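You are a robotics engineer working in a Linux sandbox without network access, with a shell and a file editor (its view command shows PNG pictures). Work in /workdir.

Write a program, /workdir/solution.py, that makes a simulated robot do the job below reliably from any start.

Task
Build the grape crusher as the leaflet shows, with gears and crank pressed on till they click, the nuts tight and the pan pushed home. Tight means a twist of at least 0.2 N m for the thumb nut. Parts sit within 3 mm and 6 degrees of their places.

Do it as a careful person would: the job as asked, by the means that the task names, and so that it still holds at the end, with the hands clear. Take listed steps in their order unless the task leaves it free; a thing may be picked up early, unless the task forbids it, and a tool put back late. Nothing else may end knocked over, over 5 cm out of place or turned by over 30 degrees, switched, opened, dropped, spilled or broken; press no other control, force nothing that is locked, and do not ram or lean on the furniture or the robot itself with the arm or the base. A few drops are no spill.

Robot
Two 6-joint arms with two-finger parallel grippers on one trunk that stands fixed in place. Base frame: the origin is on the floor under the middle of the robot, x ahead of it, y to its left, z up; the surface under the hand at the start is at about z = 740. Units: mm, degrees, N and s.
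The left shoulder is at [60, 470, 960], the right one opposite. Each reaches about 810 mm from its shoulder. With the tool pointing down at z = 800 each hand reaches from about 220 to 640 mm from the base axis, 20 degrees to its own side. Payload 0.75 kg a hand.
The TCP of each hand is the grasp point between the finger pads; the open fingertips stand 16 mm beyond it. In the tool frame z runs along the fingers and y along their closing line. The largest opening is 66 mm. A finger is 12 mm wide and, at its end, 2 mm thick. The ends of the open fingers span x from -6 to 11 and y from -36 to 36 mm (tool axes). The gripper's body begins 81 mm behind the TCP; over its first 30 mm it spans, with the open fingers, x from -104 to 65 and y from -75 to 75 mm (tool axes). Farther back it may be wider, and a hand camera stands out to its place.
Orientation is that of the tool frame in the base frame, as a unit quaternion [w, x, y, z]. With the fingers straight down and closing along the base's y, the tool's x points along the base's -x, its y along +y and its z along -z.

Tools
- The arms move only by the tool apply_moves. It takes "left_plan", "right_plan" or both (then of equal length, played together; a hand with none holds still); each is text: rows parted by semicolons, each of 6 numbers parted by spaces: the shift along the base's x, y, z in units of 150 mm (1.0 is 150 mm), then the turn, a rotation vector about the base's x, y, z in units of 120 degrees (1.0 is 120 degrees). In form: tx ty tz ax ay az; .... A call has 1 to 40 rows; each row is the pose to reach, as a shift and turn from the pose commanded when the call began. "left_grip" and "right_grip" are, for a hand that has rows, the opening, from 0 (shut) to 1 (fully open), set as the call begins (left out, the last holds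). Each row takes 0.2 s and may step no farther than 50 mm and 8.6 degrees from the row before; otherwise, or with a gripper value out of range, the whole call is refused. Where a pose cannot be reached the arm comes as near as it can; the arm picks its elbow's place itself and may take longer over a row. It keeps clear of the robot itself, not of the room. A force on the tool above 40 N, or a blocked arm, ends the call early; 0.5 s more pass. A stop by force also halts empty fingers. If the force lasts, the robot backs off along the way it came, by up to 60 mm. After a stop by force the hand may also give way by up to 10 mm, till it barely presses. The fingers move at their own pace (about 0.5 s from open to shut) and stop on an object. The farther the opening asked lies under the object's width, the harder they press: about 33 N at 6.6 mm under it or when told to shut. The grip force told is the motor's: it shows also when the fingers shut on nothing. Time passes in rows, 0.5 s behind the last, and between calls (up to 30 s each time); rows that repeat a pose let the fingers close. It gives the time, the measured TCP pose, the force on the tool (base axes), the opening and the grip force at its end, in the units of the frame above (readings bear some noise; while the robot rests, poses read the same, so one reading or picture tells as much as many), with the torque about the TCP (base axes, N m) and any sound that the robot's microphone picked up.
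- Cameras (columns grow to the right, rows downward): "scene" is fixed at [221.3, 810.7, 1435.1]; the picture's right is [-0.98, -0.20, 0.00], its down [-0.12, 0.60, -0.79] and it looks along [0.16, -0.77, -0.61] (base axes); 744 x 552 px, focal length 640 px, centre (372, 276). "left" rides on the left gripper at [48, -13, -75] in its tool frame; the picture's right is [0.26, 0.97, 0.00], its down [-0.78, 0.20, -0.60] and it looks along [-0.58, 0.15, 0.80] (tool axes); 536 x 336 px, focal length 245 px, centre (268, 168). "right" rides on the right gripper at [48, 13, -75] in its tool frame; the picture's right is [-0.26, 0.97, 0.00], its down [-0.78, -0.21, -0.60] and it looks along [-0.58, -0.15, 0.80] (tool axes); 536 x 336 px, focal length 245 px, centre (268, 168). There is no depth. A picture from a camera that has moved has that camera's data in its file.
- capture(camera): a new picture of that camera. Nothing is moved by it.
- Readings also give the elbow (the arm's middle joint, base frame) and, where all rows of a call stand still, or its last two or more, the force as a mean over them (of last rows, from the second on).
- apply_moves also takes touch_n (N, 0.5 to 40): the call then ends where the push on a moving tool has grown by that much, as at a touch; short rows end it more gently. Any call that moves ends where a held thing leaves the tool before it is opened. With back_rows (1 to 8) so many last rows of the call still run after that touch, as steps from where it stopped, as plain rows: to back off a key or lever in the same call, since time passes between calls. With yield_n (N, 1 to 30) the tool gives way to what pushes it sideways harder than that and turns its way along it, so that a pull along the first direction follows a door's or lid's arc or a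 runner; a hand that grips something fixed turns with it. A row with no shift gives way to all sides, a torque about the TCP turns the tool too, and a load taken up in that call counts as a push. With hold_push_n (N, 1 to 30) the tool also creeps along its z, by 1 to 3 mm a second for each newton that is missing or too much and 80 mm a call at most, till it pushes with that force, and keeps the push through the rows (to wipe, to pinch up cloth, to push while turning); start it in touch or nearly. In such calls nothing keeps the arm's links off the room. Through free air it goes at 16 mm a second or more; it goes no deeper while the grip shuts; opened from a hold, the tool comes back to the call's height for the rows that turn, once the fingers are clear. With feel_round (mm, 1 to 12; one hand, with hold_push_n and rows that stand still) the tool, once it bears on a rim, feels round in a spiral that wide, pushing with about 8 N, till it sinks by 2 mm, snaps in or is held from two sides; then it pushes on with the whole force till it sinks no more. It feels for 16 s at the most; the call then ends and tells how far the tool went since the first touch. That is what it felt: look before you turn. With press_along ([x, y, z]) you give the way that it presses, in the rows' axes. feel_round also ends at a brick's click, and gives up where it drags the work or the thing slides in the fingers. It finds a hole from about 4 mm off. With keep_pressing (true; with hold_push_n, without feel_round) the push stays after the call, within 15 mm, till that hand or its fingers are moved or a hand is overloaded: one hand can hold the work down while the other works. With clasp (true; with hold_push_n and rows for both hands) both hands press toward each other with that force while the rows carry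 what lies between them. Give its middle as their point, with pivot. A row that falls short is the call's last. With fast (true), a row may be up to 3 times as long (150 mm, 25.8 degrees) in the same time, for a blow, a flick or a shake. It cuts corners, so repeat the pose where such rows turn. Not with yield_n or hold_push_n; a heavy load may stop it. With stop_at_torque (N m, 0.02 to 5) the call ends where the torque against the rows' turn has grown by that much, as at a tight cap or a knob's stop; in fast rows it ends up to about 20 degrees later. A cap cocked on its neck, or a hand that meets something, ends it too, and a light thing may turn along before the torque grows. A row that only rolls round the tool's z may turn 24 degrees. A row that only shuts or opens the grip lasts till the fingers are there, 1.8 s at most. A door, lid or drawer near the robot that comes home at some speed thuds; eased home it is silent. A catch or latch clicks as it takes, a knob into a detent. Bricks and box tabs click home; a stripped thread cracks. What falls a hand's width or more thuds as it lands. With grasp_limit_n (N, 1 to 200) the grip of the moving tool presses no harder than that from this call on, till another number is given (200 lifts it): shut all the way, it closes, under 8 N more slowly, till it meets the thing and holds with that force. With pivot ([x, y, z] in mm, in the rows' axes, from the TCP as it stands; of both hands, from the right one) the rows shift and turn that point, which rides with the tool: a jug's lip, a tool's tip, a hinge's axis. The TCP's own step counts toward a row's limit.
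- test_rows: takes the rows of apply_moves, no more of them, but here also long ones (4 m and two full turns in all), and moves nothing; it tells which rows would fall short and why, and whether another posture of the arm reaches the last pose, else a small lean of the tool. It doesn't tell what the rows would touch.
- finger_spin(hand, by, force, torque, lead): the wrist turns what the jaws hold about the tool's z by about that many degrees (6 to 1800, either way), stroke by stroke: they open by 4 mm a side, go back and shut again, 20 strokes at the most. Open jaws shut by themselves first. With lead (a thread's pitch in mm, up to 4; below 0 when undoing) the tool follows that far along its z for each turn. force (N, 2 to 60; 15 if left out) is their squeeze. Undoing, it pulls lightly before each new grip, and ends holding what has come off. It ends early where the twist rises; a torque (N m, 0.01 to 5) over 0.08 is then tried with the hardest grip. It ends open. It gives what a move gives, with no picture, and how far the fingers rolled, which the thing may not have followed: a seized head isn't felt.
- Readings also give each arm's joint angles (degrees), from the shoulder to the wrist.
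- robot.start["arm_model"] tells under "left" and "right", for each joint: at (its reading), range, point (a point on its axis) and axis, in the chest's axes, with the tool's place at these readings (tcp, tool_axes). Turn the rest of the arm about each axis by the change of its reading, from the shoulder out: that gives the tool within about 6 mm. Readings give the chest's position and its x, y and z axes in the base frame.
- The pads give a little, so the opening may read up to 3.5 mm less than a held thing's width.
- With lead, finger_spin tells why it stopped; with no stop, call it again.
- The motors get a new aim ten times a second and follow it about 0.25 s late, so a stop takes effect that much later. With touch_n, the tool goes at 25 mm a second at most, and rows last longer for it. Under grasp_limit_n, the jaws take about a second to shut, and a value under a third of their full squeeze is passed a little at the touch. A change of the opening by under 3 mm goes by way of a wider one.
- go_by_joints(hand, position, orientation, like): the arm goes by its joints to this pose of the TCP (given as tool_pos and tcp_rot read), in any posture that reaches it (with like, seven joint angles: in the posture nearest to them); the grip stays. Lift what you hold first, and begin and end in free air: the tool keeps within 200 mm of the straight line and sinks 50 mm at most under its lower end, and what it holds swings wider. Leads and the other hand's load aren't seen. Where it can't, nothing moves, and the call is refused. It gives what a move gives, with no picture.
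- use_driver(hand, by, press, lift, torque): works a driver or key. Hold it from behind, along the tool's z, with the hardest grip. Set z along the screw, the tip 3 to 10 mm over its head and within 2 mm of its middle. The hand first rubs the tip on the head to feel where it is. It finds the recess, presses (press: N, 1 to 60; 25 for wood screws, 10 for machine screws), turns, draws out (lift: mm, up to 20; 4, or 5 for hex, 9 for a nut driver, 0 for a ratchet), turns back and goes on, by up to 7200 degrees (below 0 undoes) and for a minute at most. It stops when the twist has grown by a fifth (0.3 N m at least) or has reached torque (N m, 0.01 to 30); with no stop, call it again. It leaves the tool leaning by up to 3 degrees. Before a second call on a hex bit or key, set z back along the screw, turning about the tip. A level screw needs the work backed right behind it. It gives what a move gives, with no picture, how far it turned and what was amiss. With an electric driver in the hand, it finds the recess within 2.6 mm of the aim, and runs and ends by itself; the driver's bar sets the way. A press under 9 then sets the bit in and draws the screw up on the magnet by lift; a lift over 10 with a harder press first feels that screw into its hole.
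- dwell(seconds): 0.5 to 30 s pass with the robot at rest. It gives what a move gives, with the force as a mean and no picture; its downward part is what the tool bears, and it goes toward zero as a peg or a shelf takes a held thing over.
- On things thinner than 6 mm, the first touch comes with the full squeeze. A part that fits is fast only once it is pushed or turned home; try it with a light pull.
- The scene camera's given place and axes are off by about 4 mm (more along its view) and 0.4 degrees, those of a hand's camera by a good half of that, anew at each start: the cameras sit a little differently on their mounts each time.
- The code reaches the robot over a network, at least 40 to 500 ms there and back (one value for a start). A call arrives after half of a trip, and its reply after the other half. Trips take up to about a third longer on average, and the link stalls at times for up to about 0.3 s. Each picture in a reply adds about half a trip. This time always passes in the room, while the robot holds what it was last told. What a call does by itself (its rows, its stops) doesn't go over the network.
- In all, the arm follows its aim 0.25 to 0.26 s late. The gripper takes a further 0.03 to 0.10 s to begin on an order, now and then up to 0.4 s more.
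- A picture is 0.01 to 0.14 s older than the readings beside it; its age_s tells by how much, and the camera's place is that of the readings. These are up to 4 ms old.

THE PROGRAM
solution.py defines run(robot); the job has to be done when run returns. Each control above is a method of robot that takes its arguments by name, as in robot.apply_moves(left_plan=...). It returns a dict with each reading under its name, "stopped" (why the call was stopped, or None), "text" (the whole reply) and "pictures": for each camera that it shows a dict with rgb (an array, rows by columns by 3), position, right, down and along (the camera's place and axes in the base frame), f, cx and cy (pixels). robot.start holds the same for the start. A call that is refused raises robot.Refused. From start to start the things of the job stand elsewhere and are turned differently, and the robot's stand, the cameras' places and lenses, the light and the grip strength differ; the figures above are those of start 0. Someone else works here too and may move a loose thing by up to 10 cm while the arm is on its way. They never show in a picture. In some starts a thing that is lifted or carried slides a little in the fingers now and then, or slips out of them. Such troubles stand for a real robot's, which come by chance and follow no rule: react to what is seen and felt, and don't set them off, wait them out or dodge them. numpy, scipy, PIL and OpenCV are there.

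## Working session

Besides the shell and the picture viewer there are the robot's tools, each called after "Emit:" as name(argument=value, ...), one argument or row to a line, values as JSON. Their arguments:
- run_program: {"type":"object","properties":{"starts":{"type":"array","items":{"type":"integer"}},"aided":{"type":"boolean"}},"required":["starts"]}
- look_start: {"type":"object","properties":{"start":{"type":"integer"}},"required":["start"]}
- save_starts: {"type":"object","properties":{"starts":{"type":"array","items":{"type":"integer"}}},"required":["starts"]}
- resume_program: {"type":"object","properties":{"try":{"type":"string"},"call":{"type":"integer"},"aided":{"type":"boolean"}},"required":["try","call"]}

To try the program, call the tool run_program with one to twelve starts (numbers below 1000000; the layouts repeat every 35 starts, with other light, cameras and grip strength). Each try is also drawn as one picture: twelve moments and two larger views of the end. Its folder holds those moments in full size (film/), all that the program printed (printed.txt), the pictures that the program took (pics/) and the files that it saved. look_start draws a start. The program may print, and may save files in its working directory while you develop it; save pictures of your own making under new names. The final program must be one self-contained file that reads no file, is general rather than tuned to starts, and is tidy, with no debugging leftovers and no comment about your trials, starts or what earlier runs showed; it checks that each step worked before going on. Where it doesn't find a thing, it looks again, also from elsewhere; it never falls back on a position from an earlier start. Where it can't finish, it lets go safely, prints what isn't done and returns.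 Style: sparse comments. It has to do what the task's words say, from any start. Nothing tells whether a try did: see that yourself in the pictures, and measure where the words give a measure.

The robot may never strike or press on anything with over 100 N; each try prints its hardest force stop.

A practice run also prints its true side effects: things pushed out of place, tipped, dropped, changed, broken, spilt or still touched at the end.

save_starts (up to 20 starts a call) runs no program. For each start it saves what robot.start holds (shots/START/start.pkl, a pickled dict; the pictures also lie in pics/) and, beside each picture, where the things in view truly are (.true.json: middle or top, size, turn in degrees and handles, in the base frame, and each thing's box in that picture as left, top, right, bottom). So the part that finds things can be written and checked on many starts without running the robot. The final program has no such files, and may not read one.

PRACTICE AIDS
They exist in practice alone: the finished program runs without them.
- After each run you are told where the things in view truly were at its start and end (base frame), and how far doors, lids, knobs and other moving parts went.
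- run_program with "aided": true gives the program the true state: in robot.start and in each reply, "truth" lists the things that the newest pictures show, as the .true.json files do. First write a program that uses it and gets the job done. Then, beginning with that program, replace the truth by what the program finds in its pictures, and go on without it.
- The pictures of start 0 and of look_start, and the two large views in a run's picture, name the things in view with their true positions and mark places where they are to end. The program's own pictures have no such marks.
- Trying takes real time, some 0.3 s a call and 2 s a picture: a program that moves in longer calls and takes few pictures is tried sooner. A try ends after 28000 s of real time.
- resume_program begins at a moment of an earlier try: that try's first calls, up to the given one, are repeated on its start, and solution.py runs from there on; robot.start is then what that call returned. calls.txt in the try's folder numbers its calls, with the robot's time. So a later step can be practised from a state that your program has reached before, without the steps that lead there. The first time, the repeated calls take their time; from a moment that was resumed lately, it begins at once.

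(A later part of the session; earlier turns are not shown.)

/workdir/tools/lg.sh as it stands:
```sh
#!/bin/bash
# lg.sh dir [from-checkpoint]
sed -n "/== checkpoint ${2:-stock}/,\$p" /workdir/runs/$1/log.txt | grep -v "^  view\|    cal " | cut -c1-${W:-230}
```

```bash
cd /workdir && for s in 105 106 107; do echo "#### $s"; W=150 tools/lg.sh 045_start$s hopper | grep -v "^    turn\|inspect\|peck from\|regain\|best_plan nut loose\|set_down" | awk '/found nut/{n++; if(prev ~ /found nut/) {prev=$0; next}} {print; prev=$0}' | sed 's/  */ /g' | head -64; done
```

```text
#### 105
== checkpoint hopper call 672 t 1209.10
 close_on nut width 24.80 of 25.80 miss [0.18 0.68 0.04] 
 best_plan nut held [ 559.08 -345.28 759.76] 4.08 [('start:r/w25/l1', 'table:r/w25/l0'), ('table:l/w25/l26', 'goal:l/w25/l26')] 
 close_on nut width 23.90 of 25.80 miss [-0.5 0.64 -2.8 ] 
 best_plan nut held [ 303.6 -106.97 746.94] 0.11 [('start:l/w25/l26', 'goal:l/w25/l26')] 
 peck to [0.17 0.79 0.55] left 0.55 seen [ 0.9 0.52 0.01 -0.19 0.5 2.08] [ 5.4 -5.1 0.8] T[49, 80, 145] y-100 t0
 stroke left 345.00 262.50 36 0
 found nut 0.89 306 [-0.03 -0.11 0.82 0.31 0.27 6.11]
 STOP apply_moves stopped in row 14 (left hand): the held thing left the tool; the commanded pose is now the measured one
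TROUBLE nut1 the fingers did not close on a nut as they should
 stroke left 300.00 262.50 40 180
 frame [-0. -0. 0. 0. 0. 0.]
 found nut 0.25 290 [ 1.69 -0.37 0.15 -0.01 0.41 0.61]
 frame [-0.45 -0.3 0.19 2.73 -0.92 0.78]
 frame [-0.45 -0.3 0.19 2.73 -0.92 0.78]
 found nut 0.10 287 [-0.77 -0. 0.37 -0.03 0.6 0.23]
 screwed
== checkpoint nut1 call 884 t 1742.00
 close_on nut width 25.00 of 25.80 miss [-0.84 -0.19 -0.51] 
 best_plan nut held [ 309.22 -231.4 746.77] 0.19 [('start:r/w25/l5', 'goal:r/w25/l7')] 
 frame [ 0.01 -0.68 0.13 2.15 -0.42 0.39]
 frame [ 0.04 -0.67 0.07 1.91 -0.15 -0.27]
 frame [ 0.02 -0.42 0.11 1.8 0.15 0.52]
 peck to [-0.06 -0.4 0.52] left 0.52 seen [ 0.28 -0.21 -0.35 -0.62 -0.77 -0.23] [ 9.2 4.9 -0.5] T[48, -89, 145] y-112 t0
 stroke right 105.00 22.50 24 0
 frame [ 0. 0. 0. -0. -0. 0.]
 frame [ 0. 0. -0. -0. -0. 0.]
 frame [ 0. 0. -0. -0. -0. 0.]
 found nut 0.37 273 [-2.85 -0.46 0.12 -1.59 0.58 -1.27]
TROUBLE nut2 the fingers did not close on a nut as they should
 stroke right 97.50 60.00 12 180
 frame [-0.17 -0.46 -0.09 1.71 1.94 0.13]
 frame [-0.17 -0.46 -0.09 1.71 1.94 0.13]
 found nut 0.19 279 [-0.79 0.53 -0.06 -0.36 -1.15 0.04]
TROUBLE nut2 the fingers did not close on a nut as they should
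 stroke right 120.00 37.50 16 0
 frame [-0. 0. 0. 0. -0. 0.]
 frame [ 0. -0. 0. 0. -0. 0.]
 frame [ 0. -0. 0. 0. -0. 0.]
 found nut 0.43 279 [-0.14 1.04 -0.11 -0.75 0.78 -1.03]
TROUBLE nut2 the fingers did not close on a nut as they should
 stroke right 105.00 67.50 40 180
 frame [ 0. 0. -0. 0. -0. 0.]
 found nut 0.36 257 [ 2.44 0.59 -0.23 -0.36 -0.93 -0.97]
TROUBLE nut2 the fingers did not close on a nut as they should
 stroke right 105.00 22.50 36 0
 frame [-0. -0. -0. 0. 0. 0.]
 found nut 0.34 275 [-1.14 0.5 0.25 0.21 0.92 -0.2 ]
TROUBLE nut2 the fingers did not close on a nut as they should
 stroke right 105.00 67.50 64 180
 frame [ 0. 0. -0. 0. -0. 0.]
 found nut 0.46 307 [ 0.88 1.32 -0.4 -0.24 0.52 9.75]
TROUBLE nut2 the fingers did not close on a nut as they should
 stroke right 105.00 67.50 60 0
 frame [-0.12 -0.09 -0.15 -0.41 1.82 0.09]
 frame [ 0.4 0.05 -0.12 1.26 1.71 1.1 ]
 frame [ 0.4 0.05 -0.12 1.26 1.71 1.1 ]
 found nut 0.42 286 [ 1.06 -3.57 -0.03 0.45 -1.14 0.08]
TROUBLE nut2 the fingers did not close on a nut as they should
 stroke right 112.50 75.00 44 0
 frame [-0. 0. -0. -0. -0. 0.]
 found nut 0.40 297 [ 2.99 1.06 0.02 -0.13 0.41 1.83]
TROUBLE nut2 the fingers did not close on a nut as they should
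GAVE UP nut2
#### 106
== checkpoint hopper call 601 t 1103.50
 close_on nut width 23.40 of 25.80 miss [-0.57 0.06 -0.31] 
 best_plan nut held [ 318.03 -571.61 746.24] 2.92 [('start:r/w25/l27', 'goal:r/w25/l26')] 
 peck to [0.66 0.38 2.52] left 2.52 seen [-0.3 0.59 -0.17 0.61 0.76 2.62] [1.7 0.3 1.3] T[50, 81, 146] y34 t1
 stroke left 330.00 292.50 56 0
 found nut 0.82 271 [ 1.14 3.26 0.02 0.67 -0.23 6.94]
 frame [0.05 0.03 0.15 0.36 1.53 0.26]
 frame [0.05 0.03 0.15 0.36 1.53 0.26]
 found nut 0.86 285 [ 1.28 2.36 -0.11 -0.14 0.28 6.19]
 frame [0.06 0.01 0.18 0.2 1.68 0.24]
 frame [0.06 0.01 0.18 0.2 1.68 0.24]
 found nut 0.82 279 [ 0.8 2.69 -0.11 0.06 -0.06 5.08]
 frame [-0.15 0.21 0.25 0.42 1.82 0.48]
 frame [-0.15 0.21 0.25 0.42 1.82 0.48]
 found nut 0.85 287 [ 1.02 2.17 -0.14 -1.62 0.42 3.38]
 frame [-0.06 0.25 0.41 0.21 2.27 0.37]
 frame [-0.06 0.25 0.41 0.21 2.27 0.37]
 found nut 0.83 286 [ 1.13 2.42 -0.19 -1.62 0.45 2.56]
 frame [-0.04 0.27 0.44 0.36 2.53 0.37]
 frame [-0.04 0.27 0.44 0.36 2.53 0.37]
 found nut 0.84 289 [ 0.81 1.24 -0.18 -2.76 0.91 1.52]
 frame [-0.04 0.24 0.54 -0.01 2.76 0.37]
 frame [-0.04 0.24 0.54 -0.01 2.76 0.37]
 found nut 0.84 255 [ 1.42 2.52 -0.15 -1.81 0.54 1.18]
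 screwed
== checkpoint nut1 call 782 t 1571.30
 close_on nut width 23.60 of 25.80 miss [ 2.65 0.38 -0.05] 
 best_plan nut held [ 596.89 -494.48 757.9 ] 0.01 [('start:r/w25/l7', 'goal:r/w25/l8')] 
 frame [ 0.28 0.19 0.54 -1.78 1.32 -0.25]
 frame [ 0.33 0.05 0.38 -0.59 1.86 0.06]
 frame [ 0.35 0.21 0.41 -2.12 1.79 -0.01]
 peck to [ 0.53 -0.77 6.8 ] left 6.80 seen [-0.03 0.67 -0.39 1.75 -0.63 7.02] [7. 1.5 3.4] T[53, -81, 150] y80 t1
 frame [ 0.34 0.21 0.36 -2.11 1.66 0.05]
 peck to [ 0.45 1.24 -1.07] left -1.07 seen [ 0.18 0.01 0.3 0.54 1.4 -1.24] [ 8.4 4.1 -2. ] T[52, -79, 142] y80 t0
 stroke right 97.50 15.00 24 0
 frame [-0.01 0. 0.05 -1.14 1.75 0.13]
 found nut 0.89 277 [ 0.5 -0.11 0.66 0.21 0.83 7.18]
 frame [-0.11 0.06 0.75 -1.64 0.76 -0.17]
 frame [-0.11 0.06 0.75 -1.64 0.76 -0.17]
 found nut 0.90 278 [ 0.55 -0.12 -0.54 0.16 0.59 6.41]
 frame [-0.17 0.08 0.72 -1.75 0.83 -0.35]
 frame [-0.17 0.08 0.72 -1.75 0.83 -0.35]
 found nut 0.90 280 [ 0.58 -0.04 -0.52 0.12 0.63 5.29]
 frame [-0.15 0.09 0.7 -1.65 0.44 -0.18]
 frame [-0.15 0.09 0.7 -1.65 0.44 -0.18]
 found nut 0.90 277 [ 0.41 0.07 -0.81 0.14 0.49 4.44]
 frame [-0.19 0.13 0.64 -1.89 0.51 -0.18]
 frame [-0.19 0.13 0.64 -1.89 0.51 -0.18]
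 found nut 0.90 277 [ 0.4 0.12 -0.76 0.03 0.26 3.79]
 frame [-0.25 0.12 0.7 -1.84 -0.14 -0.23]
 frame [-0.25 0.12 0.7 -1.84 -0.14 -0.23]
 found nut 0.88 271 [ 0.4 -0.08 0.76 0.09 0.73 2.14]
 frame [-0.14 0.11 0.71 -1.93 0.12 -0.29]
 frame [-0.14 0.11 0.71 -1.93 0.12 -0.29]
 found nut 0.89 277 [ 0.32 0.24 -0.55 0.05 0.45 1.54]
 frame [-0.27 0.17 0.61 -2.1 -0.53 -0.32]
 frame [-0.27 0.17 0.61 -2.1 -0.53 -0.32]
 found nut 0.90 278 [ 0.43 0.12 -0.2 0.04 0.37 1.28]
 screwed
== checkpoint nut2 call 911 t 1901.50
 close_on nut width 24.70 of 25.80 miss [ 0.24 -0.21 -0.2 ] 
 best_plan nut held [ 313.28 -510.17 746.56] 0.05 [('start:r/w25/l19', 'goal:r/w25/l20')] 
 frame [-0.09 0.16 0.53 -1.52 0.17 -0.5 ]
 peck to [1.19 0.05 8.09] left 8.09 seen [-0.98 0.5 0.48 1.22 -0.06 7.82] [4.5 2.7 0. ] T[-48, 81, 152] y-164 t3
#### 107
== checkpoint hopper call 461 t 749.60
 close_on nut width 23.20 of 25.80 miss [-0.22 0.06 -0.14] 
 hold nut sup 0.83 size 180 change [-0.24 2.49 -0.71 0.23 0.04 0.92] width 23.20
 best_plan nut held [ 271.28 -160.65 747.15] 0.14 [('start:l/w25/l33', 'goal:l/w25/l34')] 
 peck to [ 1.06 -1.34 4.39] left 4.39 seen [-0.58 -0.33 0.29 0.25 -1.05 4.96] [2. 0.6 8.7] T[51, 79, 149] y170 t3
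 peck to [ 0.47 -0.48 4.66] left 4.66 seen [-0.01 0. 0.08 0.57 -0.43 4.67] [-1.7 3.3 7.7] T[51, 79, 149] y170 t3
 peck to [ 2.6 -1.95 6.17] left 6.17 seen [-0.55 -0.24 0.21 3.47 -1.83 5.24] [ 4.2 -3.5 2.4] T[53, 78, 150] y170 t3
 peck to [ 0.17 0.55 -1.91] left -1.91 seen [-0.23 -0.13 0.36 0.01 0.4 -1.73] [ 0.4 -0.7 0.1] T[50, 80, 142] y170 t0
 stroke left 345.00 262.50 40 0
 found nut 0.88 290 [ 0.23 0.22 0.25 -0.21 0.06 6.56]
 frame [-0.27 0. -0.1 -0.02 -1.66 0.06]
 frame [-0.27 0. -0.1 -0.02 -1.66 0.06]
 found nut 0.86 281 [-0.16 0.82 -0.1 3.56 -0.11 2.08]
 screwed
== checkpoint nut1 call 610 t 1124.20
 close_on nut width 23.40 of 25.80 miss [ 1.14 -0.32 1.06] 
 best_plan nut held [ 561.77 -217.68 757.14] 0.03 [('start:r/w25/l8', 'goal:r/w25/l7')] 
 frame [-0.31 -0.57 -0.97 2.15 -0.66 -1.26]
 frame [-0.37 -0.62 -0.65 2.13 -0.66 -1.36]
 frame [-0.43 -0.73 -0.72 1.73 -0.95 -1.38]
 peck to [1.34 0.75 6.31] left 6.31 seen [-0.7 0.59 -0.27 2.28 1.05 6.27] [5.5 3.6 5.5] T[48, -80, 150] y25 t1
 frame [-0.46 -0.62 -0.75 1.66 -0.98 -1.15]
 peck to [1.44 1.47 6.52] left 6.52 seen [-0.28 0.07 -0.44 1.39 1.49 6.48] [5.5 4.1 5. ] T[47, -79, 150] y24 t1
 frame [-0.5 -0.61 -0.77 1.78 -1.01 -1.12]
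 peck to [1.07 1.39 6.2 ] left 6.20 seen [ 0.17 -0.3 -0.02 0.89 1.29 6.15] [4.5 4.1 3.2] T[46, -79, 150] y25 t0
 frame [-0.44 -0.57 -0.79 1.67 -0.89 -1.18]
 peck to [0.54 1.28 6.22] left 6.22 seen [-0.36 0.35 -0.4 0.67 1.37 6.43] [4.8 3.9 6. ] T[46, -79, 150] y24 t1
 frame [-0.42 -0.68 -0.78 1.72 -0.66 -0.9 ]
 peck to [0.65 0.87 6.55] left 6.55 seen [ 0.38 -0.34 -0.01 0.86 0.62 6.24] [5.2 4.7 2.6] T[46, -80, 150] y25 t0
 frame [-0.37 -0.69 -0.83 2.01 -0.9 -1.18]
 peck to [1.49 0.43 6.12] left 6.12 seen [-0.17 0.12 0.17 1.23 0.86 6.45] [6.6 4.2 5.2] T[47, -80, 150] y25 t0
 frame [-0.42 -0.64 -0.85 1.77 -0.92 -1.06]
 peck to [1.17 0.79 6.45] left 6.45 seen [ 0.22 -0.36 -0.22 1.34 0.66 6.39] [3.9 2.2 4.4] T[47, -80, 150] y24 t0
 peck to [ 1.38 -1.71 -1.5 ] left -1.50 seen [-0.26 -0.47 0.09 1.68 -1.26 -1.08] [-0.9 -1.7 0. ] T[47, -82, 142] y25 t0
 stroke right 105.00 22.50 20 0
 frame [ 0.02 -0.26 -0.83 1.92 0.59 0.15]
 frame [ 0.02 -0.26 -0.83 1.92 0.59 0.15]
 found nut 0.86 302 [ 1.1 0.64 -1.29 0.23 -1.48 7.19]
 frame [-0.02 -0.29 -0.54 1.66 0.22 0.12]
 frame [-0.02 -0.29 -0.54 1.66 0.22 0.12]
 found nut 0.86 301 [ 1.11 0.37 0.26 0.32 -1.56 4.7 ]
 frame [-0.09 -0.38 -0.41 1.6 0.13 0. ]
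 frame [-0.09 -0.38 -0.41 1.6 0.13 0. ]
 found nut 0.85 302 [ 1.26 0.54 -1.28 0.3 -1.71 3.6 ]
 frame [-0.1 -0.28 -0.53 1.55 -0.03 0.23]
 frame [-0.1 -0.28 -0.53 1.55 -0.03 0.23]
 found nut 0.87 300 [ 0.94 0.52 -0.56 0.27 -1.59 2.79]
 frame [ 0. 0. -0. 0. -0. 0.]
 frame [ 0. 0. -0. 0. -0. 0.]
 found nut 0.23 266 [-1.45 0.19 -0.05 -0.39 0.22 10.2 ]
 screwed
== checkpoint nut2 call 810 t 1525.90
 close_on nut width 23.10 of 25.80 miss [ 0.03 -0.38 1.1 ] 
 best_plan nut held [ 299.63 -254.54 759.36] 0.24 [('start:r/w25/l45', 'goal:r/w25/l45')] 
 frame [ 0. 0. -0. -0. -0. 0.]
 frame [ 0. 0. 0. 0. -0. 0.]
 frame [-0.32 -0.03 0.25 0.76 -2.98 -0.26]
 peck to [0.74 1.27 7.38] left 7.38 seen [-0.4 0.1 -0.24 0.42 3.71 8.11] [0. 2.4 1.1] T[-48, 89, 150] y69 t1
 frame [-0. 0. 0. 0. 0. 0.]
 peck to [2.93 1.2 8.13] left 8.13 seen [ 0.11 -0.76 0.15 3.17 -1.18 7.26] [-2.2 -2.4 5.6] T[-46, 87, 150] y69 t0
 frame [-0.4 -0.08 0.33 0.87 -3. -0.33]
 peck to [2.25 1.41 7.24] left 7.24 seen [ 0.3 -0.86 -0.34 1.94 3.67 8.24] [-3. -7.2 6.5] T[-47, 89, 150] y69 t0
 frame [-0.38 0.01 0.31 0.89 -3.07 -0.27]
 peck to [-0.75 1.71 8.21] left 8.21 seen [-0.45 -0.31 0.38 -1.03 1.87 8.03] [1.2 5.1 2.9] T[-49, 88, 150] y70 t1
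```

```bash
cd /workdir && W=200 tools/lg.sh 045_start105 hopper | sed -n '/stroke left 345/,/checkpoint nut1/p' | sed 's/  */ /g' | cut -c1-190; cat src/g_room.py | sed -n 95,228p
```

```text
 stroke left 345.00 262.50 36 0
 found nut 0.89 306 [-0.03 -0.11 0.82 0.31 0.27 6.11]
 turn 139.91 w 24.80 by 82.09 tip [-0.51 -3.49 1.1 ] [-5.3 3.4 10.6] [ 0.04 -0.01 0.07] T[50, 80, 142] y177 t0 t 1319.80
 turn 139.91 w 23.00 by 81.67 tip [ 0.19 -0.72 -1.34] [ 1.5 0.4 14. ] [0.17 0.08 0.03] T[50, 80, 141] y104 t0 t 1329.40
 turn 139.91 w 23.40 by 82.09 tip [-0.04 -1.48 -0.88] [-6.5 4.9 10.1] [-0.14 -0.07 0.09] T[50, 80, 141] y18 t0 t 1338.90
 turn 139.91 w 23.50 by 82.09 tip [-0.06 -0.92 -1.19] [-2.4 1.2 11.6] [-0.01 0.06 0.09] T[50, 80, 141] y-72 t0 t 1348.20
 found nut 0.90 310 [ 0.13 -0.16 0.64 0.32 0.21 5.72]
 turn 139.52 w 23.20 by 82.09 tip [-0.31 -2.9 1.06] [-6.1 4.7 3.2] [ 0.11 -0.14 0.1 ] T[50, 80, 141] y-163 t0 t 1358.50
 turn 139.52 w 23.20 by 82.09 tip [-0.08 -0.71 -1.69] [-10.2 7.1 3.2] [ 0.12 -0.05 0.07] T[50, 80, 140] y108 t0 t 1367.90
 turn 139.52 w 23.20 by 81.67 tip [-0.11 -2.49 -0.45] [-6.9 3.3 1.6] [-0.06 -0.3 0.06] T[50, 80, 140] y17 t0 t 1377.10
 turn 139.52 w 23.50 by 82.09 tip [-0.03 -0.62 -0.04] [-10.2 7.9 5. ] [ 0.14 -0.09 0.03] T[50, 80, 140] y-72 t0 t 1386.40
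 found nut 0.89 307 [-0.05 -0.19 0.59 0.51 0.15 5.18]
 turn 138.98 w 23.30 by 82.09 tip [ 0.12 -0.98 -0.65] [-7.4 5.5 3.3] [0.14 0.02 0.06] T[50, 80, 140] y-162 t0 t 1396.30
 turn 138.98 w 23.20 by 82.50 tip [ 0.17 -0.21 -0.93] [-8.9 8.6 4.3] [ 0.06 -0.21 0.09] T[50, 80, 139] y107 t0 t 1405.60
 turn 138.98 w 23.10 by 82.09 tip [ 0.03 -0.25 -1.84] [-8.7 4.4 2.1] [-0.05 -0.21 0.07] T[50, 80, 139] y18 t0 t 1414.90
 turn 138.98 w 23.20 by 82.09 tip [ 0.04 -1.35 -0.26] [-7. 4.2 2.2] [ 0.03 -0.24 0.1 ] T[50, 80, 139] y-73 t0 t 1424.20
 found nut 0.90 307 [-0.04 -0.14 0.58 -0.14 0.08 3.67]
 turn 137.47 w 23.70 by 81.67 tip [-0.3 -2.23 1.55] [-3.8 3.8 4.9] [0.03 0.07 0.03] T[50, 80, 139] y-157 t0 t 1434.90
 turn 137.47 w 24.60 by 82.09 tip [-0.25 -1.72 -0.9 ] [-9. 5.8 2.8] [-0.04 -0.17 0.1 ] T[50, 80, 139] y120 t0 t 1446.70
 turn 137.47 w 24.70 by 82.09 tip [-0.24 -2.24 -0.66] [-7.6 5.1 4.7] [ 0.11 -0.08 0.07] T[50, 80, 138] y37 t0 t 1458.10
 turn 137.47 w 24.40 by 82.09 tip [-0.63 -3.23 -0.34] [-6.8 4.5 3. ] [ 0.02 -0.2 0.06] T[50, 80, 138] y-41 t0 t 1469.70
 found nut 0.90 311 [ 0.05 -0.25 0.78 0.84 0.1 3.12]
 turn 136.92 w 23.40 by 81.67 tip [-0.75 -3.11 -0.51] [-5. 2.8 0.6] [ 0.14 -0.2 0.09] T[50, 80, 138] y-121 t0 t 1482.10
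 turn 136.92 w 23.00 by 82.09 tip [-0.54 -1.69 0.51] [-9.6 6.4 4.1] [ 0.12 -0.04 0.06] T[50, 80, 138] y153 t0 t 1493.40
 turn 136.92 w 23.40 by 82.09 tip [-0.41 -1.18 -0.36] [-7.8 5.4 4.6] [ 0.12 -0.11 0.08] T[50, 80, 137] y62 t0 t 1505.00
 turn 136.92 w 23.40 by 82.09 tip [-0.38 -0.27 -0.56] [-7.3 5.6 2.8] [ 0.07 -0.12 0.11] T[50, 80, 137] y-28 t0 t 1516.50
 found nut 0.90 303 [-0.09 -0.15 0.43 0.3 0.17 2.25]
 turn 136.05 w 23.40 by 82.50 tip [-0.49 -1.54 -0.85] [-7.8 4.5 2.1] [-0.13 -0.24 0.03] T[50, 80, 137] y-117 t0 t 1528.90
 turn 136.05 w 24.10 by 82.09 tip [-0.12 -1.47 -0.28] [-8.1 6.9 4.2] [-0.13 -0.08 0.06] T[50, 80, 137] y158 t0 t 1540.30
 turn 136.05 w 24.70 by 82.09 tip [-0.41 -2.15 -0.37] [-7.6 3.9 3.4] [ 0.09 -0.03 0.11] T[50, 80, 136] y75 t0 t 1551.80
 turn 136.05 w 25.00 by 82.09 tip [-0.73 -2.69 -0.91] [-6.7 4.4 2.7] [-0.03 -0.25 0.07] T[50, 81, 136] y-8 t0 t 1563.40
 found nut 0.83 285 [-0.47 -0.22 0.52 0.24 2.41 0.86]
 turn 135.30 w 24.50 by 81.67 tip [-0.77 -0.68 -0.11] [-7.3 5.9 4.3] [ 0.12 -0.08 0.15] T[50, 80, 136] y-89 t0 t 1575.60
 turn 135.30 w 24.70 by 81.67 tip [-1. -4.25 -0.69] [-8.5 4.8 2.6] [ 0.01 -0.01 0.22] T[49, 80, 136] y-136 t0 t 1587.20
 turn 135.30 w 24.90 by 82.50 tip [-0.8 -2.46 -1.22] [-4.7 3.2 1.2] [0.13 0.17 0.1 ] T[50, 80, 136] y-136 t0 t 1599.00
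 turn 135.30 w 24.70 by 82.09 tip [-0.92 -3.82 -1.77] [-8.5 3.7 0.7] [-0.05 -0.12 0.24] T[50, 80, 136] y-137 t0 t 1610.70
 found nut 0.88 259 [ 0.12 0.06 -0.17 -0.15 0.2 0.99]
 turn 135.30 w 21.60 by 81.26 tip [ 5.54 6.19 -0.43] [-11. 10.8 5.7] [ 0.02 -0.07 0.06] T[52, 78, 136] y-139 t0 t 1624.10
 STOP apply_moves stopped in row 14 (left hand): the held thing left the tool; the commanded pose is now the measured one
TROUBLE nut1 the fingers did not close on a nut as they should
 regain done t 1638.10 
 stroke left 300.00 262.50 40 180
 frame [-0. -0. 0. 0. 0. 0.]
 found nut 0.25 290 [ 1.69 -0.37 0.15 -0.01 0.41 0.61]
 turn 135.30 w 24.30 by 35.80 tip [11.18 3.09 -2.14] [-15.7 14.8 5.2] [-0.01 -0.12 0.39] T[55, 76, 136] y-142 t0 t 1657.20
 frame [-0.45 -0.3 0.19 2.73 -0.92 0.78]
 frame [-0.45 -0.3 0.19 2.73 -0.92 0.78]
 found nut 0.10 287 [-0.77 -0. 0.37 -0.03 0.6 0.23]
 turn 135.30 w 22.00 by 37.50 tip [-1.95 -8.79 0.09] [-19.7 16. 7.7] [ 0.12 -0.02 0.24] T[50, 80, 136] y-138 t0 t 1668.20
 turn 135.30 w 21.70 by 37.50 tip [-2.46 -9.47 0.14] [-17.2 13.9 6.7] [0.06 0. 0.3 ] T[50, 81, 136] y-138 t0 t 1675.70
 found nut 0.15 282 [ 1.46 -0.68 0.33 -0.95 -1.16 -0.38]
 turn 135.30 w 22.60 by 37.31 tip [-1.13 -6.7 -0.51] [-18. 13.8 7. ] [0.18 0.15 0.18] T[49, 80, 136] y-138 t0 t 1685.60
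 turn 135.30 w 22.00 by 37.31 tip [-1.29 -7.37 0.38] [-15.3 13.2 10.3] [0.18 0.25 0.21] T[49, 80, 136] y-138 t0 t 1693.80
 turn 135.30 w 22.80 by 37.31 tip [-1.22 -4.68 -2.15] [-18.3 15.2 6.9] [0.03 0.03 0.12] T[50, 81, 136] y-138 t0 t 1701.30
 turn 135.30 w 21.80 by 37.50 tip [-2.13 -7.6 0.74] [-18.7 15.4 8.3] [0.16 0.11 0.37] T[49, 81, 136] y-138 t0 t 1709.40
 found nut 0.17 302 [-2.93 -0.02 0.11 0.07 -0.73 -0.14]
 turn 135.30 w 21.60 by 37.50 tip [-2.63 -7.69 -2.04] [-19.5 15.2 7. ] [0.11 0.16 0.17] T[50, 80, 136] y-138 t0 t 1718.10
 turn 135.30 w 20.70 by 36.93 tip [-2.94 -8.75 0.29] [-17.6 13.7 8.5] [ 0.11 -0.05 0.29] T[49, 80, 136] y-138 t0 t 1726.10
 found nut 0.17 294 [-1.24 0.02 0.04 -0.07 -0.85 0.01]
 turn 135.30 w 21.30 by 37.50 tip [-0.86 -8.54 0.46] [-19.6 15.3 8.8] [ 0.02 -0.04 0.34] T[50, 80, 136] y-138 t0 t 1736.10
 screwed
== checkpoint nut1 call 884 t 1742.00

    def distaste(self, h, T):
        """A price for tool poses like those that have led to trouble."""
        price = np.zeros(T.shape[:-2])
        for U in (U for hand, U in self.shunned if hand == h):
            turn = 3 - (T[..., :3, :3] * U[:3, :3]).sum((-2, -1))
            price += 3 * np.exp(-turn / 0.04) * (np.linalg.norm(T[..., :3, 3] - U[:3, 3], axis=-1) < 75)
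        return price

    def other(self, arm):
        return next(a for a in self.arms.values() if a is not arm)

    def in_way_of(self, arm):
        """The other hand and what it holds."""
        mate = self.other(arm)
        return self.hand_parts(mate.h, mate.T, mate.width) + ([(mate.held.shape, mate.T @ mate.hold)] if mate.held else [])

    def route(self, arm, goal, opening=None):
        """Goes to joint angles by a way that is clear of everything known."""
        def room(q):
            T = self.cal.tool(arm.h, q)
            free = self.room(arm.h, T, max(arm.width, opening or 0), others, 41 if self.bumped else 16) if chain(arm.h, q)[2][2, 1] > self.wall + 50 else -99
            return T[:3, 3], self.gap_to(arm.held.shape, T @ arm.hold, others, free) if arm.held else free

        def lifts(q):
            T, found = self.cal.tool(arm.h, q), [[]]
            home, back = unit((shoulder(arm.h) - T[:3, 3]) * [1, 1, 0]), -T[:3, 2]
            for d in (60 * back, 50 * Z, 60 * Z + 50 * back, 120 * Z, 130 * Z + 50 * back, 210 * Z + 40 * back, 30 * Z - 45 * X, 90 * Z - 50 * X,
                      100 * Z + 60 * home, 80 * Z + 70 * Y):
                via = self.cal.roughly(arm.h, shifted(T, d))
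                if np.isfinite(strain(via)) and np.abs(via - q).max() < 70:
                    found.append([via])
            return found

        def clear(a, b, wanted, slope):
            key = id(a), id(b), wanted
            if key not in known:
                n = 2 + int(np.abs(b - a).max() / 2.5)
                rooms = (room(a + (b - a) * (k + 1) / n) for k in sorted(range(n), key=lambda k: (k + 1) % 4))
                known[key] = all(free >= min(wanted, *(r - 1.5 + slope * norm(p - end) for end, r in ends)) for p, free in rooms)
            return known[key]

        others, known = self.around() + self.in_way_of(arm), {}
        ends, (waist, *_, roll) = [room(arm.q), room(goal)], (arm.q + goal) / 2
        high, *inward = np.array([[w, -25, 95, 0, 80, r] for w, r in ((waist, roll), (30, arm.q[5]), (30, goal[5]))])
        routes = [[arm.q] + a + middle + b + [goal] for a, b, middle in itertools.product(lifts(arm.q), lifts(goal), ([], [high], inward))]
        routes.sort(key=lambda r: np.abs(np.diff(r, axis=0) * [1, 1, 1, 0.5, 0.5, 0.3]).max(1).sum() + 3 * len(r))
        for wanted, slope, step in [(40, 0.4, 25)] * self.bumped + [(15, 0.2, 30 if arm.held else 45), (12, 0.06, 20), (7, 0.02, 15), (1, 0, 10)]:
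            for marks in routes:
                legs = list(zip(marks, marks[1:]))
                if all(clear(a, b, wanted, slope) for a, b in legs[-1:] + legs[:-1]):
                    stop = arm.follow(marks[1:], step, grip=opening)
                    if stop:
                        self.bumped |= 'force' in stop or 'blocked' in stop
                        raise Trouble('the %s arm was stopped on its way: %s' % (arm.h, stop))
                    return
        raise Trouble('the %s arm finds no free way' % arm.h)

    # ------------------------------------------------------------ looking

    def view_of(self, arm, picture):
        view = View(picture)
        view.hand, view.q, view.T = arm.h, arm.q.copy(), self.cal.camera(arm.h, arm.q)
        view.set_fingers(arm.T, arm.width)
        return view

    def snap(self, arm, calibrate=True):
        view = self.view_of(arm, self.link.call('capture', camera=arm.h)['pictures'][arm.h])
        if calibrate and not arm.held:
            self.calibrate(view)
        return view

    def refresh(self, *views):
        for view in views:
            view.place(self.cal.camera(view.hand, view.q))

    def calibrate(self, view, names=tuple(FIXTURES)):
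        """Fits the fixtures that a view shows, and learns from them."""
        taken = False
        for thing in self.things:
            if thing.kind in names:
                self.refresh(view)
                T, doubt = self.cal.expect(view, thing.kind)
                others = self.around(thing)
                sight = Sight(view, thing.shape, T, others)
                if len(sight.i) > 40 and sight.lines(T)[3].sum() > 250:
                    slack = spread(0.12, 0.3) if thing.kind == 'frame' else spread(0.4, 1.5)
                    fit = locate(view, thing.shape, T, doubt, others, slack)
                    if not (fit.support > 0.6 and fit.strain < 30) and self.stocked and fit.size > 900:
                        wide = locate(view, thing.shape, T, doubt + spread([0, 0, 3], [15, 15, 0]), others, slack)
                        if wide.support > max(0.72, fit.support + 0.1 * (fit.strain < 30)) and wide.strain < 20:
                            self.cal.loosen(thing.kind, 15, 3)
                            fit = wide
                    if fit.support > 0.6 and fit.strain < 30:
                        self.cal.add(view, thing.kind, fit)
                        taken = True
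        self.refresh(view)
        return taken

    def viewpoints(self, h, point, distance):
        """Tool poses that show a point over the fingertips, with their joints and what they cost."""
        x, y, _ = point - shoulder(h)
        outward = math.degrees(math.atan2(y, x))
        R = [leaning(outward + a, tilt, roll) for tilt in (0, 18, 34, 50) for a in ((-70, -35, 0, 35, 70) if tilt else (0,))
             for roll in range(-135, 181, 45)]
        spot = self.cal.mount(h)[:3, 3] + unit([-0.29, -0.06 * SIDE[h], 1]) * distance
        T = np.array([pose(r, point - r @ spot) for r in R])
        q = self.cal.roughly(h, T)
        return T, q, strain(q) + self.distaste(h, T) + np.abs((q - self.arms[h].q) * [1, 1, 1, 0.6, 0.6, 0.5]).max(1) / 90

    def look_at(self, point, distance, arms=None, unlike=(), skip=(), slope=55, size=12):
        """Takes a picture of a point, from another side than the views that it shall be unlike."""
        others, options = self.around(*skip), []
        rim = point + np.array([[0, 0, 0], [1, 0, 0], [-1, 0, 0], [0, 1, 0], [0, -1, 0]]) * size
        for arm, farther in itertools.product(arms or self.arms.values(), range(4)):
            for T, _, cost in zip(*self.viewpoints(arm.h, point, distance + 55 * farther)):
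                if np.isfinite(cost):
                    eye = put(T, self.cal.mount(arm.h)[:3, 3])
                    cost += 1.5 * farther + ((angle(point - eye, -Z) - 90 + slope) / 25) ** 2
                    cost += sum(3 * max(1 - angle(point - eye, point - v.eye) / 40, 0) for v in unlike)
                    options.append((cost, arm, T, eye))
        best = None
        for cost, arm, T, eye in sorted(options, key=lambda o: o[0]):
            if best and cost > best[0]:
                break
            if self.room(arm.h, T, 66, self.around(), 20) > 14:
                cost += 6 * np.any([shape.hides(put(inv(U), eye), put(inv(U), rim)) for shape, U in others] or [[False]], 0).mean()
                if not best or cost < best[0]:
                    best = cost, arm, T
        if not best:
            raise Trouble('no hand can look at a place')
        _, arm, T = best
        self.travel(arm, T, None if arm.held else 66)
        return self.snap(arm)
```

```bash
cd /workdir && cat src/f_arm.py; sed -n 60,139p src/e_calib.py
```

```text
# ---------------------------------------------------------------- moving an arm

class Link:
    """The robot's controls and its latest readings."""

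    def __init__(self, robot):
        self.robot, self.last, self.arms, self.clicks = robot, robot.start, {}, 0

    def call(self, name, **options):
        reply = getattr(self.robot, name)(**options)
        self.clicks += sum('click' in line or 'snap' in line for line in reply['text'].splitlines() if line.startswith('heard'))
        if 'left_tool_pos' in reply:
            self.last = reply
            for arm in self.arms.values():
                arm.read()
        return reply


class Arm:
    """One arm. Each joint rests within a band of friction round its command; the bands are learnt as it moves."""

    def __init__(self, link, h, cal):
        self.link, self.h, self.cal = link, h, cal
        self.held, self.inside, self.bound, self.worn = None, None, None, False
        self.read()
        self.aim, self.opening = self.q.copy(), 66.0
        self.lags = np.c_[np.zeros(6), [0, 1.8, 0.9, 0.2, 0.3, 0], np.ones(6)]
        self.vague = np.tile(np.diag([0.15, 0.4, 0.15]) ** 2, (6, 1, 1))
        self.dice = np.random.default_rng(0)

    def read(self):
        r, h = self.link.last, self.h
        w, x, y, z = r[h + '_tcp_rot']
        T = pose(Rotation.from_quat([x, y, z, w]).as_matrix(), r[h + '_tool_pos'])
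        q = np.delete(np.array(r[h + '_joint angles'], float), 2)
        weight = np.repeat([1 / 0.04, 1 / 0.12], 3)
        J = jacobian(h, q) * weight[:, None]
        self.q = q + np.linalg.solve(J.T @ J + np.eye(6) / 0.08 ** 2, J.T @ (gap(T, fk(h, q)) * weight))
        self.torque, self.width = np.array(r[h + '_wrist_torque']), r[h + '_gripper_width']

    @property
    def T(self):
        return self.cal.tool(self.h, self.q)

    def joints(self, T):
        return self.cal.joints(self.h, T)

    def terms(self, q, way):
        lever = leverage(self.h, q)
        band = [0.35, 0.1, 0.15, 0.13, 0.13, 0.2] + np.abs(lever) * [0, 1, 0.4, 0, 0, 0]
        return np.c_[np.ones(6), lever, -band * way]

    def band(self, q):
        """The middle and the half width of the band, as reading minus command."""
        parts = self.terms(q, -1) * self.lags
        return parts[:, 0] + parts[:, 1], np.maximum(parts[:, 2], 0.02)

    def unsure(self, by):
        self.vague[:, 0, 0] = np.minimum(self.vague[:, 0, 0] + np.square(by), np.maximum(self.vague[:, 0, 0], max(np.max(by), 0.2) ** 2))

    def set_posture(self, q):
        """Goes to these joint commands, whatever the command is now; or a little higher, if that is refused."""
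        for up in (0, 15, 40, 90):
            T = within_reach(self.h, shifted(fk(self.h, q), up * Z)) if up else fk(self.h, q)
            x, y, z, w = Rotation.from_matrix(T[:3, :3]).as_quat().tolist()
            try:
                self.link.call('go_by_joints', hand=self.h, position=T[:3, 3].tolist(), orientation=[w, x, y, z], like=np.insert(q, 2, 0).tolist())
            except self.link.robot.Refused:
                continue
            self.aim = ik(self.h, T) if up else q.copy()
            return
        self.aim = self.q.copy()

    def send(self, aims, grip=None, free=True, **options):
        """Plays joint commands as rows; returns why it stopped early, or None."""
        before = self.q
        if grip is not None:
            options[self.h + '_grip'], self.opening = float(np.clip(grip / 66, 0, 1)), grip
        rest = list(aims)
        while rest:
            start = fk(self.h, self.aim)
            rows = np.array(list(itertools.takewhile(lambda d: norm(d[:3]) < 160, (gap(fk(self.h, q), start) for q in rest[:40]))))
            options[self.h + '_plan'] = '; '.join(' '.join('%.6f' % v for v in np.r_[d[3:] / 150, d[:3] / 120]) for d in rows)
            reply = self.link.call('apply_moves', **options)
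            self.aim, rest = rest[len(rows) - 1].copy(), rest[len(rows):]
            self.unsure(0.04 + 0.001 * min(norm(rows[-1, 3:]), 100) + (norm(rows[-1, :3]) > 1e-4) * np.array([0.05, 0.08, 0.15, 0.2, 0.2, 0.2]))
            if reply['stopped']:
                self.aim = self.q.copy()
                self.unsure(0.8)
                return reply['stopped']
            if 'out of reach' in reply['text']:
                self.set_posture(self.q)
                return 'out of reach'
        if free:
            self.learn(before, aims)
        return None

    def learn(self, before, aims):
        """Corrects the bands by where the joints came to rest."""
        middle, half = self.band(self.q)
        q, way, last = before, np.zeros(6), aims[-1]
        for aim in aims:
            new = np.clip(q, aim + middle - half, aim + middle + half)
            dragged = np.abs(new - q) > 0.01
            q, way, last = new, np.where(dragged, np.sign(new - q), way), np.where(dragged, aim, last)
        went = self.q - before
        moving = np.abs(went) > 0.11
        way = np.where((way == 0) & moving, np.sign(went), way)
        for j, f in enumerate(self.terms(self.q, way)):
            surprise = self.q[j] - last[j] - f @ self.lags[j]
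            if way[j] and (moving[j] or surprise * way[j] < 0):
                gain = self.vague[j] @ f / (f @ self.vague[j] @ f + 0.1 ** 2)
                self.lags[j] += gain * surprise
                self.vague[j] -= np.outer(gain, f @ self.vague[j])

    def rows(self, marks, step):
        """Cuts a path through joint commands into rows of at most step mm."""
        out, last = [], self.aim
        for q in marks:
            size = np.abs(q - last).max()
            probe = [fk(self.h, last + (q - last) * t) for t in np.linspace(0, 1, 2 + int(size / 15))]
            gaps = np.array([gap(a, b) for a, b in zip(probe[1:], probe)]) * (len(probe) - 1)
            turn, shift = np.linalg.norm(gaps.reshape(-1, 2, 3), axis=2).max(0)
            n = max(1, math.ceil(max(shift / step, turn / 8, size / 14)))
            out += [last + (q - last) * (i + 1) / n for i in range(n)]
            last = q
        return out

    def follow(self, path, step=45.0, force=0 * Z, first=(), **options):
        """Moves the joints through the path, each command leading its joint across the band and by a force to push with."""
        last, marks = self.q, list(first)
        for n, q in enumerate(path):
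            way, size = np.clip((q - last) / 0.05, -1, 1), np.abs(q - last).max()
            shares = ([0.4 / size] if n == 0 and size > 1 else []) + [1 - d / size for d in (2.5, 0.6) if n == len(path) - 1 and size > 2 * d]
            for share in shares + [1]:
                via = last + (q - last) * share
                middle, half = self.band(via)
                marks.append(via - middle + half * way + self.lead(via, force))
            last = q
        return self.send(self.rows(marks, step), **options)

    def line(self, T, pace=10.0, start=None):
        """The joints along the straight way to T."""
        start = self.T if start is None else start
        d = gap(T, start)
        n = max(1, math.ceil(max(norm(d[3:]) / pace, norm(d[:3]) / (pace / 2))))
        path = [self.joints(moved(start, d * i / n)) for i in range(n + 1)]
        if np.abs(np.diff(path, axis=0)).max() > 60:
            raise Trouble('the wrist would have to flip')
        return path[1:]

    def shift(self, to, point=(0, 0, 0), along=Z, pace=3.0, start=None, **options):
        """Brings a point of the tool straight to a place by rows without a turn, which the arm follows best.

        Each row is the one that misses least over draws of the bands; a miss along one way counts less."""
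        q = self.q if start is None else start
        first = self.cal.tool(self.h, q)
        origin, command, aim, aims = put(first, point), fk(self.h, self.aim), self.aim, []
        draws = self.lags + np.einsum('jab,njb->nja', np.linalg.cholesky(self.vague), self.dice.normal(size=(16, 6, 3)))
        low, high = ((self.terms(q, way) * draws).sum(2) for way in (1, -1))
        low, high, Q = np.minimum(low, q - aim + 0.03), np.maximum(high, q - aim - 0.03), np.tile(q, (16, 1))
        W = np.diag([0.3] * 3 + [1.0] * 3)
        W[3:, 3:] -= 0.65 * np.outer(along, along)
        n = max(1, math.ceil(norm(to - origin) / pace))
        for i in range(n):
            T, J, K = self.cal.tool(self.h, q), jacobian(self.h, q), np.linalg.inv(jacobian(self.h, aim))[:, 3:]
            J[3:] += np.cross(J[:3].T, T[:3, :3] @ point).T * math.pi / 180
            need = np.r_[gap(first, T)[:3], origin + (to - origin) * (i + 1) / n - put(T, point)]
            best = need[3:]
            for size in (9, 4, 1.5, 0.6, 0.2):
                U = best + self.dice.normal(size=(300, 3)) * size * (np.arange(300) > 0)[:, None]
                A = (aim + U @ K.T)[:, None]
                miss = ((np.clip(Q, A + low, A + high) - q) @ J.T - need) @ W
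                best = U[((miss ** 2).sum(2).mean(1) + 0.0005 * ((U - need[3:]) ** 2).sum(1)).argmin()]
            m = max(1, math.ceil(norm(best) / (pace + 2)))
            aims += [ik(self.h, shifted(command, best * (k + 1) / m)) for k in range(m)]
            command, aim = shifted(command, best), aims[-1]
            if not np.isfinite(aim).all():
                raise Trouble('a pose is out of reach')
            Q = np.clip(Q, aim + low, aim + high)
            q = Q.mean(0)
        return self.send(aims, **options)

    def settle(self, T, point, within, along, tries, askew=1.3):
        """Corrects in small steps till a point of the tool is where the pose T has it, less exactly along one way."""
        for n in range(tries):
            miss, turned = put(T, point) - put(self.T, point), n == 0 and norm(gap(T, self.T)[:3]) > askew
            if norm(miss - 0.7 * along * (miss @ along)) < within and not turned:
                return
            if self.follow([self.joints(T)]) if turned else self.shift(put(T, point), point, along):
                return

    def slide(self, T, point, way, within=0.7, reach=8.0):
        """Moves along a way to a pose, most gently at first, till the tool is there or is held up; returns what is left."""
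        def left():
            return (put(T, point) - put(self.T, point)) @ way

        start = left()
        for _ in range(2):
            if left() > max(start - 4, within):
                self.shift(put(T, point) - way * max(start - 6, 0), point, way, free=False)
        if left() > start - 4:
            return left()
        before = np.inf
        while within < left() < before - 1.2:
            before = left()
            if self.follow(self.line(shifted(T, way * min(reach - before, 2.5))), 10, free=False):
                break
        return left()

    def rub(self, T, fast, slow, force):
        """Bears on with a force while the tool swings quickly along one offset from a pose and slowly along another."""
        path = [self.joints(shifted(T, fast * math.sin(4 * t) + slow * math.sin(t))) for t in np.linspace(0, 2 * math.pi, 33)[1:]]
        self.follow(path, 12, force, free=False)

    def lead(self, q, force, point=TIP):
        """How far the commands must be ahead of the joints for a point of the tool to push with a force."""
        T, axes, points = chain(self.h, q)
        return np.cross(axes, put(T, point) - points) @ force / 1000 / STIFFNESS

    def push(self, force, point, way, rest=3, **options):
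        """Leans with a force on what a point of the tool touches, ready to follow it along a way."""
        middle, half = self.band(self.q)
        rate = np.linalg.solve(jacobian(self.h, self.q), np.r_[0, 0, 0, way])
        aim = self.q - middle + half * np.clip(rate / 0.02, -1, 1) + self.lead(self.q, force, point)
        return self.send(self.rows([aim], 10) + [aim] * rest, free=False, **options)

    def relax(self, grip=None):
        return self.send(self.rows([self.q - self.band(self.q)[0]], 20), grip, free=False)

    def grip(self, width, rows=1, **options):
        return self.send([self.aim] * rows, grip=width, free=False, **options)

    def camera(self, h, q, x=None):
        return self.tool(h, q, x) @ self.mount(h, x)

    def fixture(self, name, x=None):
        d = (self.x if x is None else x)[self.AT[name]:]
        return moved(self.base[name], np.array([0, 0, d[2], d[0], d[1], 0]))

    def relative(self, camera, q, name, x):
        if name == 'fingers':
            return inv(self.mount(camera, x))
        return inv(self.camera(camera, q, x)) @ self.fixture(name, x)

    def slopes(self, camera, q, name, eye):
        """How the pose at which a camera at eye would find a thing changes with each unknown."""
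        T = eye @ self.relative(camera, q, name, self.x)
        J = np.zeros((6, len(self.x)))
        k = self.AT[camera]
        columns = list(range(k, k + 22))
        for j in columns[16:] if name == 'fingers' else columns + [self.AT[name] + i for i in range(3)]:
            x = self.x.copy()
            x[j] += 0.01
            J[:, j] = gap(eye @ self.relative(camera, q, name, x), T) / 0.01
        return T, J

    def expect(self, view, name):
        T, J = self.slopes(view.hand, view.q, name, view.T)
        return T, J @ self.cov @ J.T + spread(0.12, 0.3)

    def add(self, view, name, fit):
        """Takes in a fit of a fixture or the fingers. Each is linearised where it is added, and again by solve."""
        self.seen.append([view.hand, view.q, name, view.T, fit.T, fit.info, fit.pull, None])
        self.solve(1 if len(self.seen) > 12 else len(self.seen))

    def solve(self, latest):
        for _ in range(2):
            H = np.linalg.inv(self.prior[1])
            g = H @ self.prior[0]
            for n, item in enumerate(self.seen):
                camera, q, name, eye, found, info, pull, _ = item
                if n >= len(self.seen) - latest:
                    T, J = self.slopes(camera, q, name, eye)
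                    item[-1] = J.T @ info @ J, J.T @ (pull + info @ (gap(found, T) + J @ self.x))
                H, g = H + item[-1][0], g + item[-1][1]
            self.cov = np.linalg.inv(H)
            self.x = self.cov @ g


def locate(view, shape, T, doubt, others=(), slack=spread(0.12, 0.3)):
    """Fits a shape whose place in the picture may be off by many pixels."""
    to = put(T, shape.mid) - view.eye
    lever = np.hstack([np.cross(np.eye(3), put(T, shape.mid) - T[:3, 3]).T * math.pi / 180, np.eye(3)])
    across = view.T[:3, :2].T @ lever
    wide = math.sqrt(np.linalg.eigvalsh(across @ doubt @ across.T)[-1]) * view.f / norm(to)
    roll = math.sqrt(unit(to) @ doubt[:3, :3] @ unit(to))
    if wide < 1.6 and roll < 0.8:
        return Fit(shape, [view], T, doubt, others=others, slack=slack)
    n = int(min(wide + 2, 25))
    sight, guesses, shifts = Sight(view, shape, T, others), [], lattice(*[np.arange(-n, n + 1) * 3] * 2)
    for a in np.arange(-round(roll), round(roll) + 1) * 2.5:
        U = about(view.eye, rot(unit(to), a)) @ T
        score = sight.scores(U, shifts, 3)
        ray = view.rays(view.project(put(T, shape.mid)) + shifts[score.argmax()])
        guesses.append((score.max(), about(view.eye, onto(to, ray)) @ U))
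    guesses.sort(key=lambda g: -g[0])
    fits = [Fit(shape, [view], U, doubt, (6, 5, 4, 3, 2.4, 2, 1.4, 1, 0.8), others, prior=T, slack=slack) for _, U in guesses[:3]]
    return max(fits, key=lambda f: f.support - 0.004 * f.strain)


def fit_fingers(view, cal, width):
    """Finds the camera's mount from the outlines of the open fingers."""
    T, doubt = cal.expect(view, 'fingers')
    pair = Shape([put(L, FINGER.solids[0]) for L in jaws(width)], 2)
    x, y, z = pair.P.T
    ridge = np.abs(y) - width / 2 > 0.3 * (16 - z)
    pair.keep((z > -30) & (x > 0) & ridge | (z > -50) & (x < 0) & ~ridge | (z > 15))
    fit = Fit(pair, [view], T, doubt, (10, 8, 6, 5, 4, 3, 2, 1.4, 1, 0.8, 0.8, 0.8), slack=spread(0.15, [0.2, 0.2, 0.9], view.T[:3, :3]))
    if fit.support > 0.45:
        cal.add(view, 'fingers', fit)
    return fit
```

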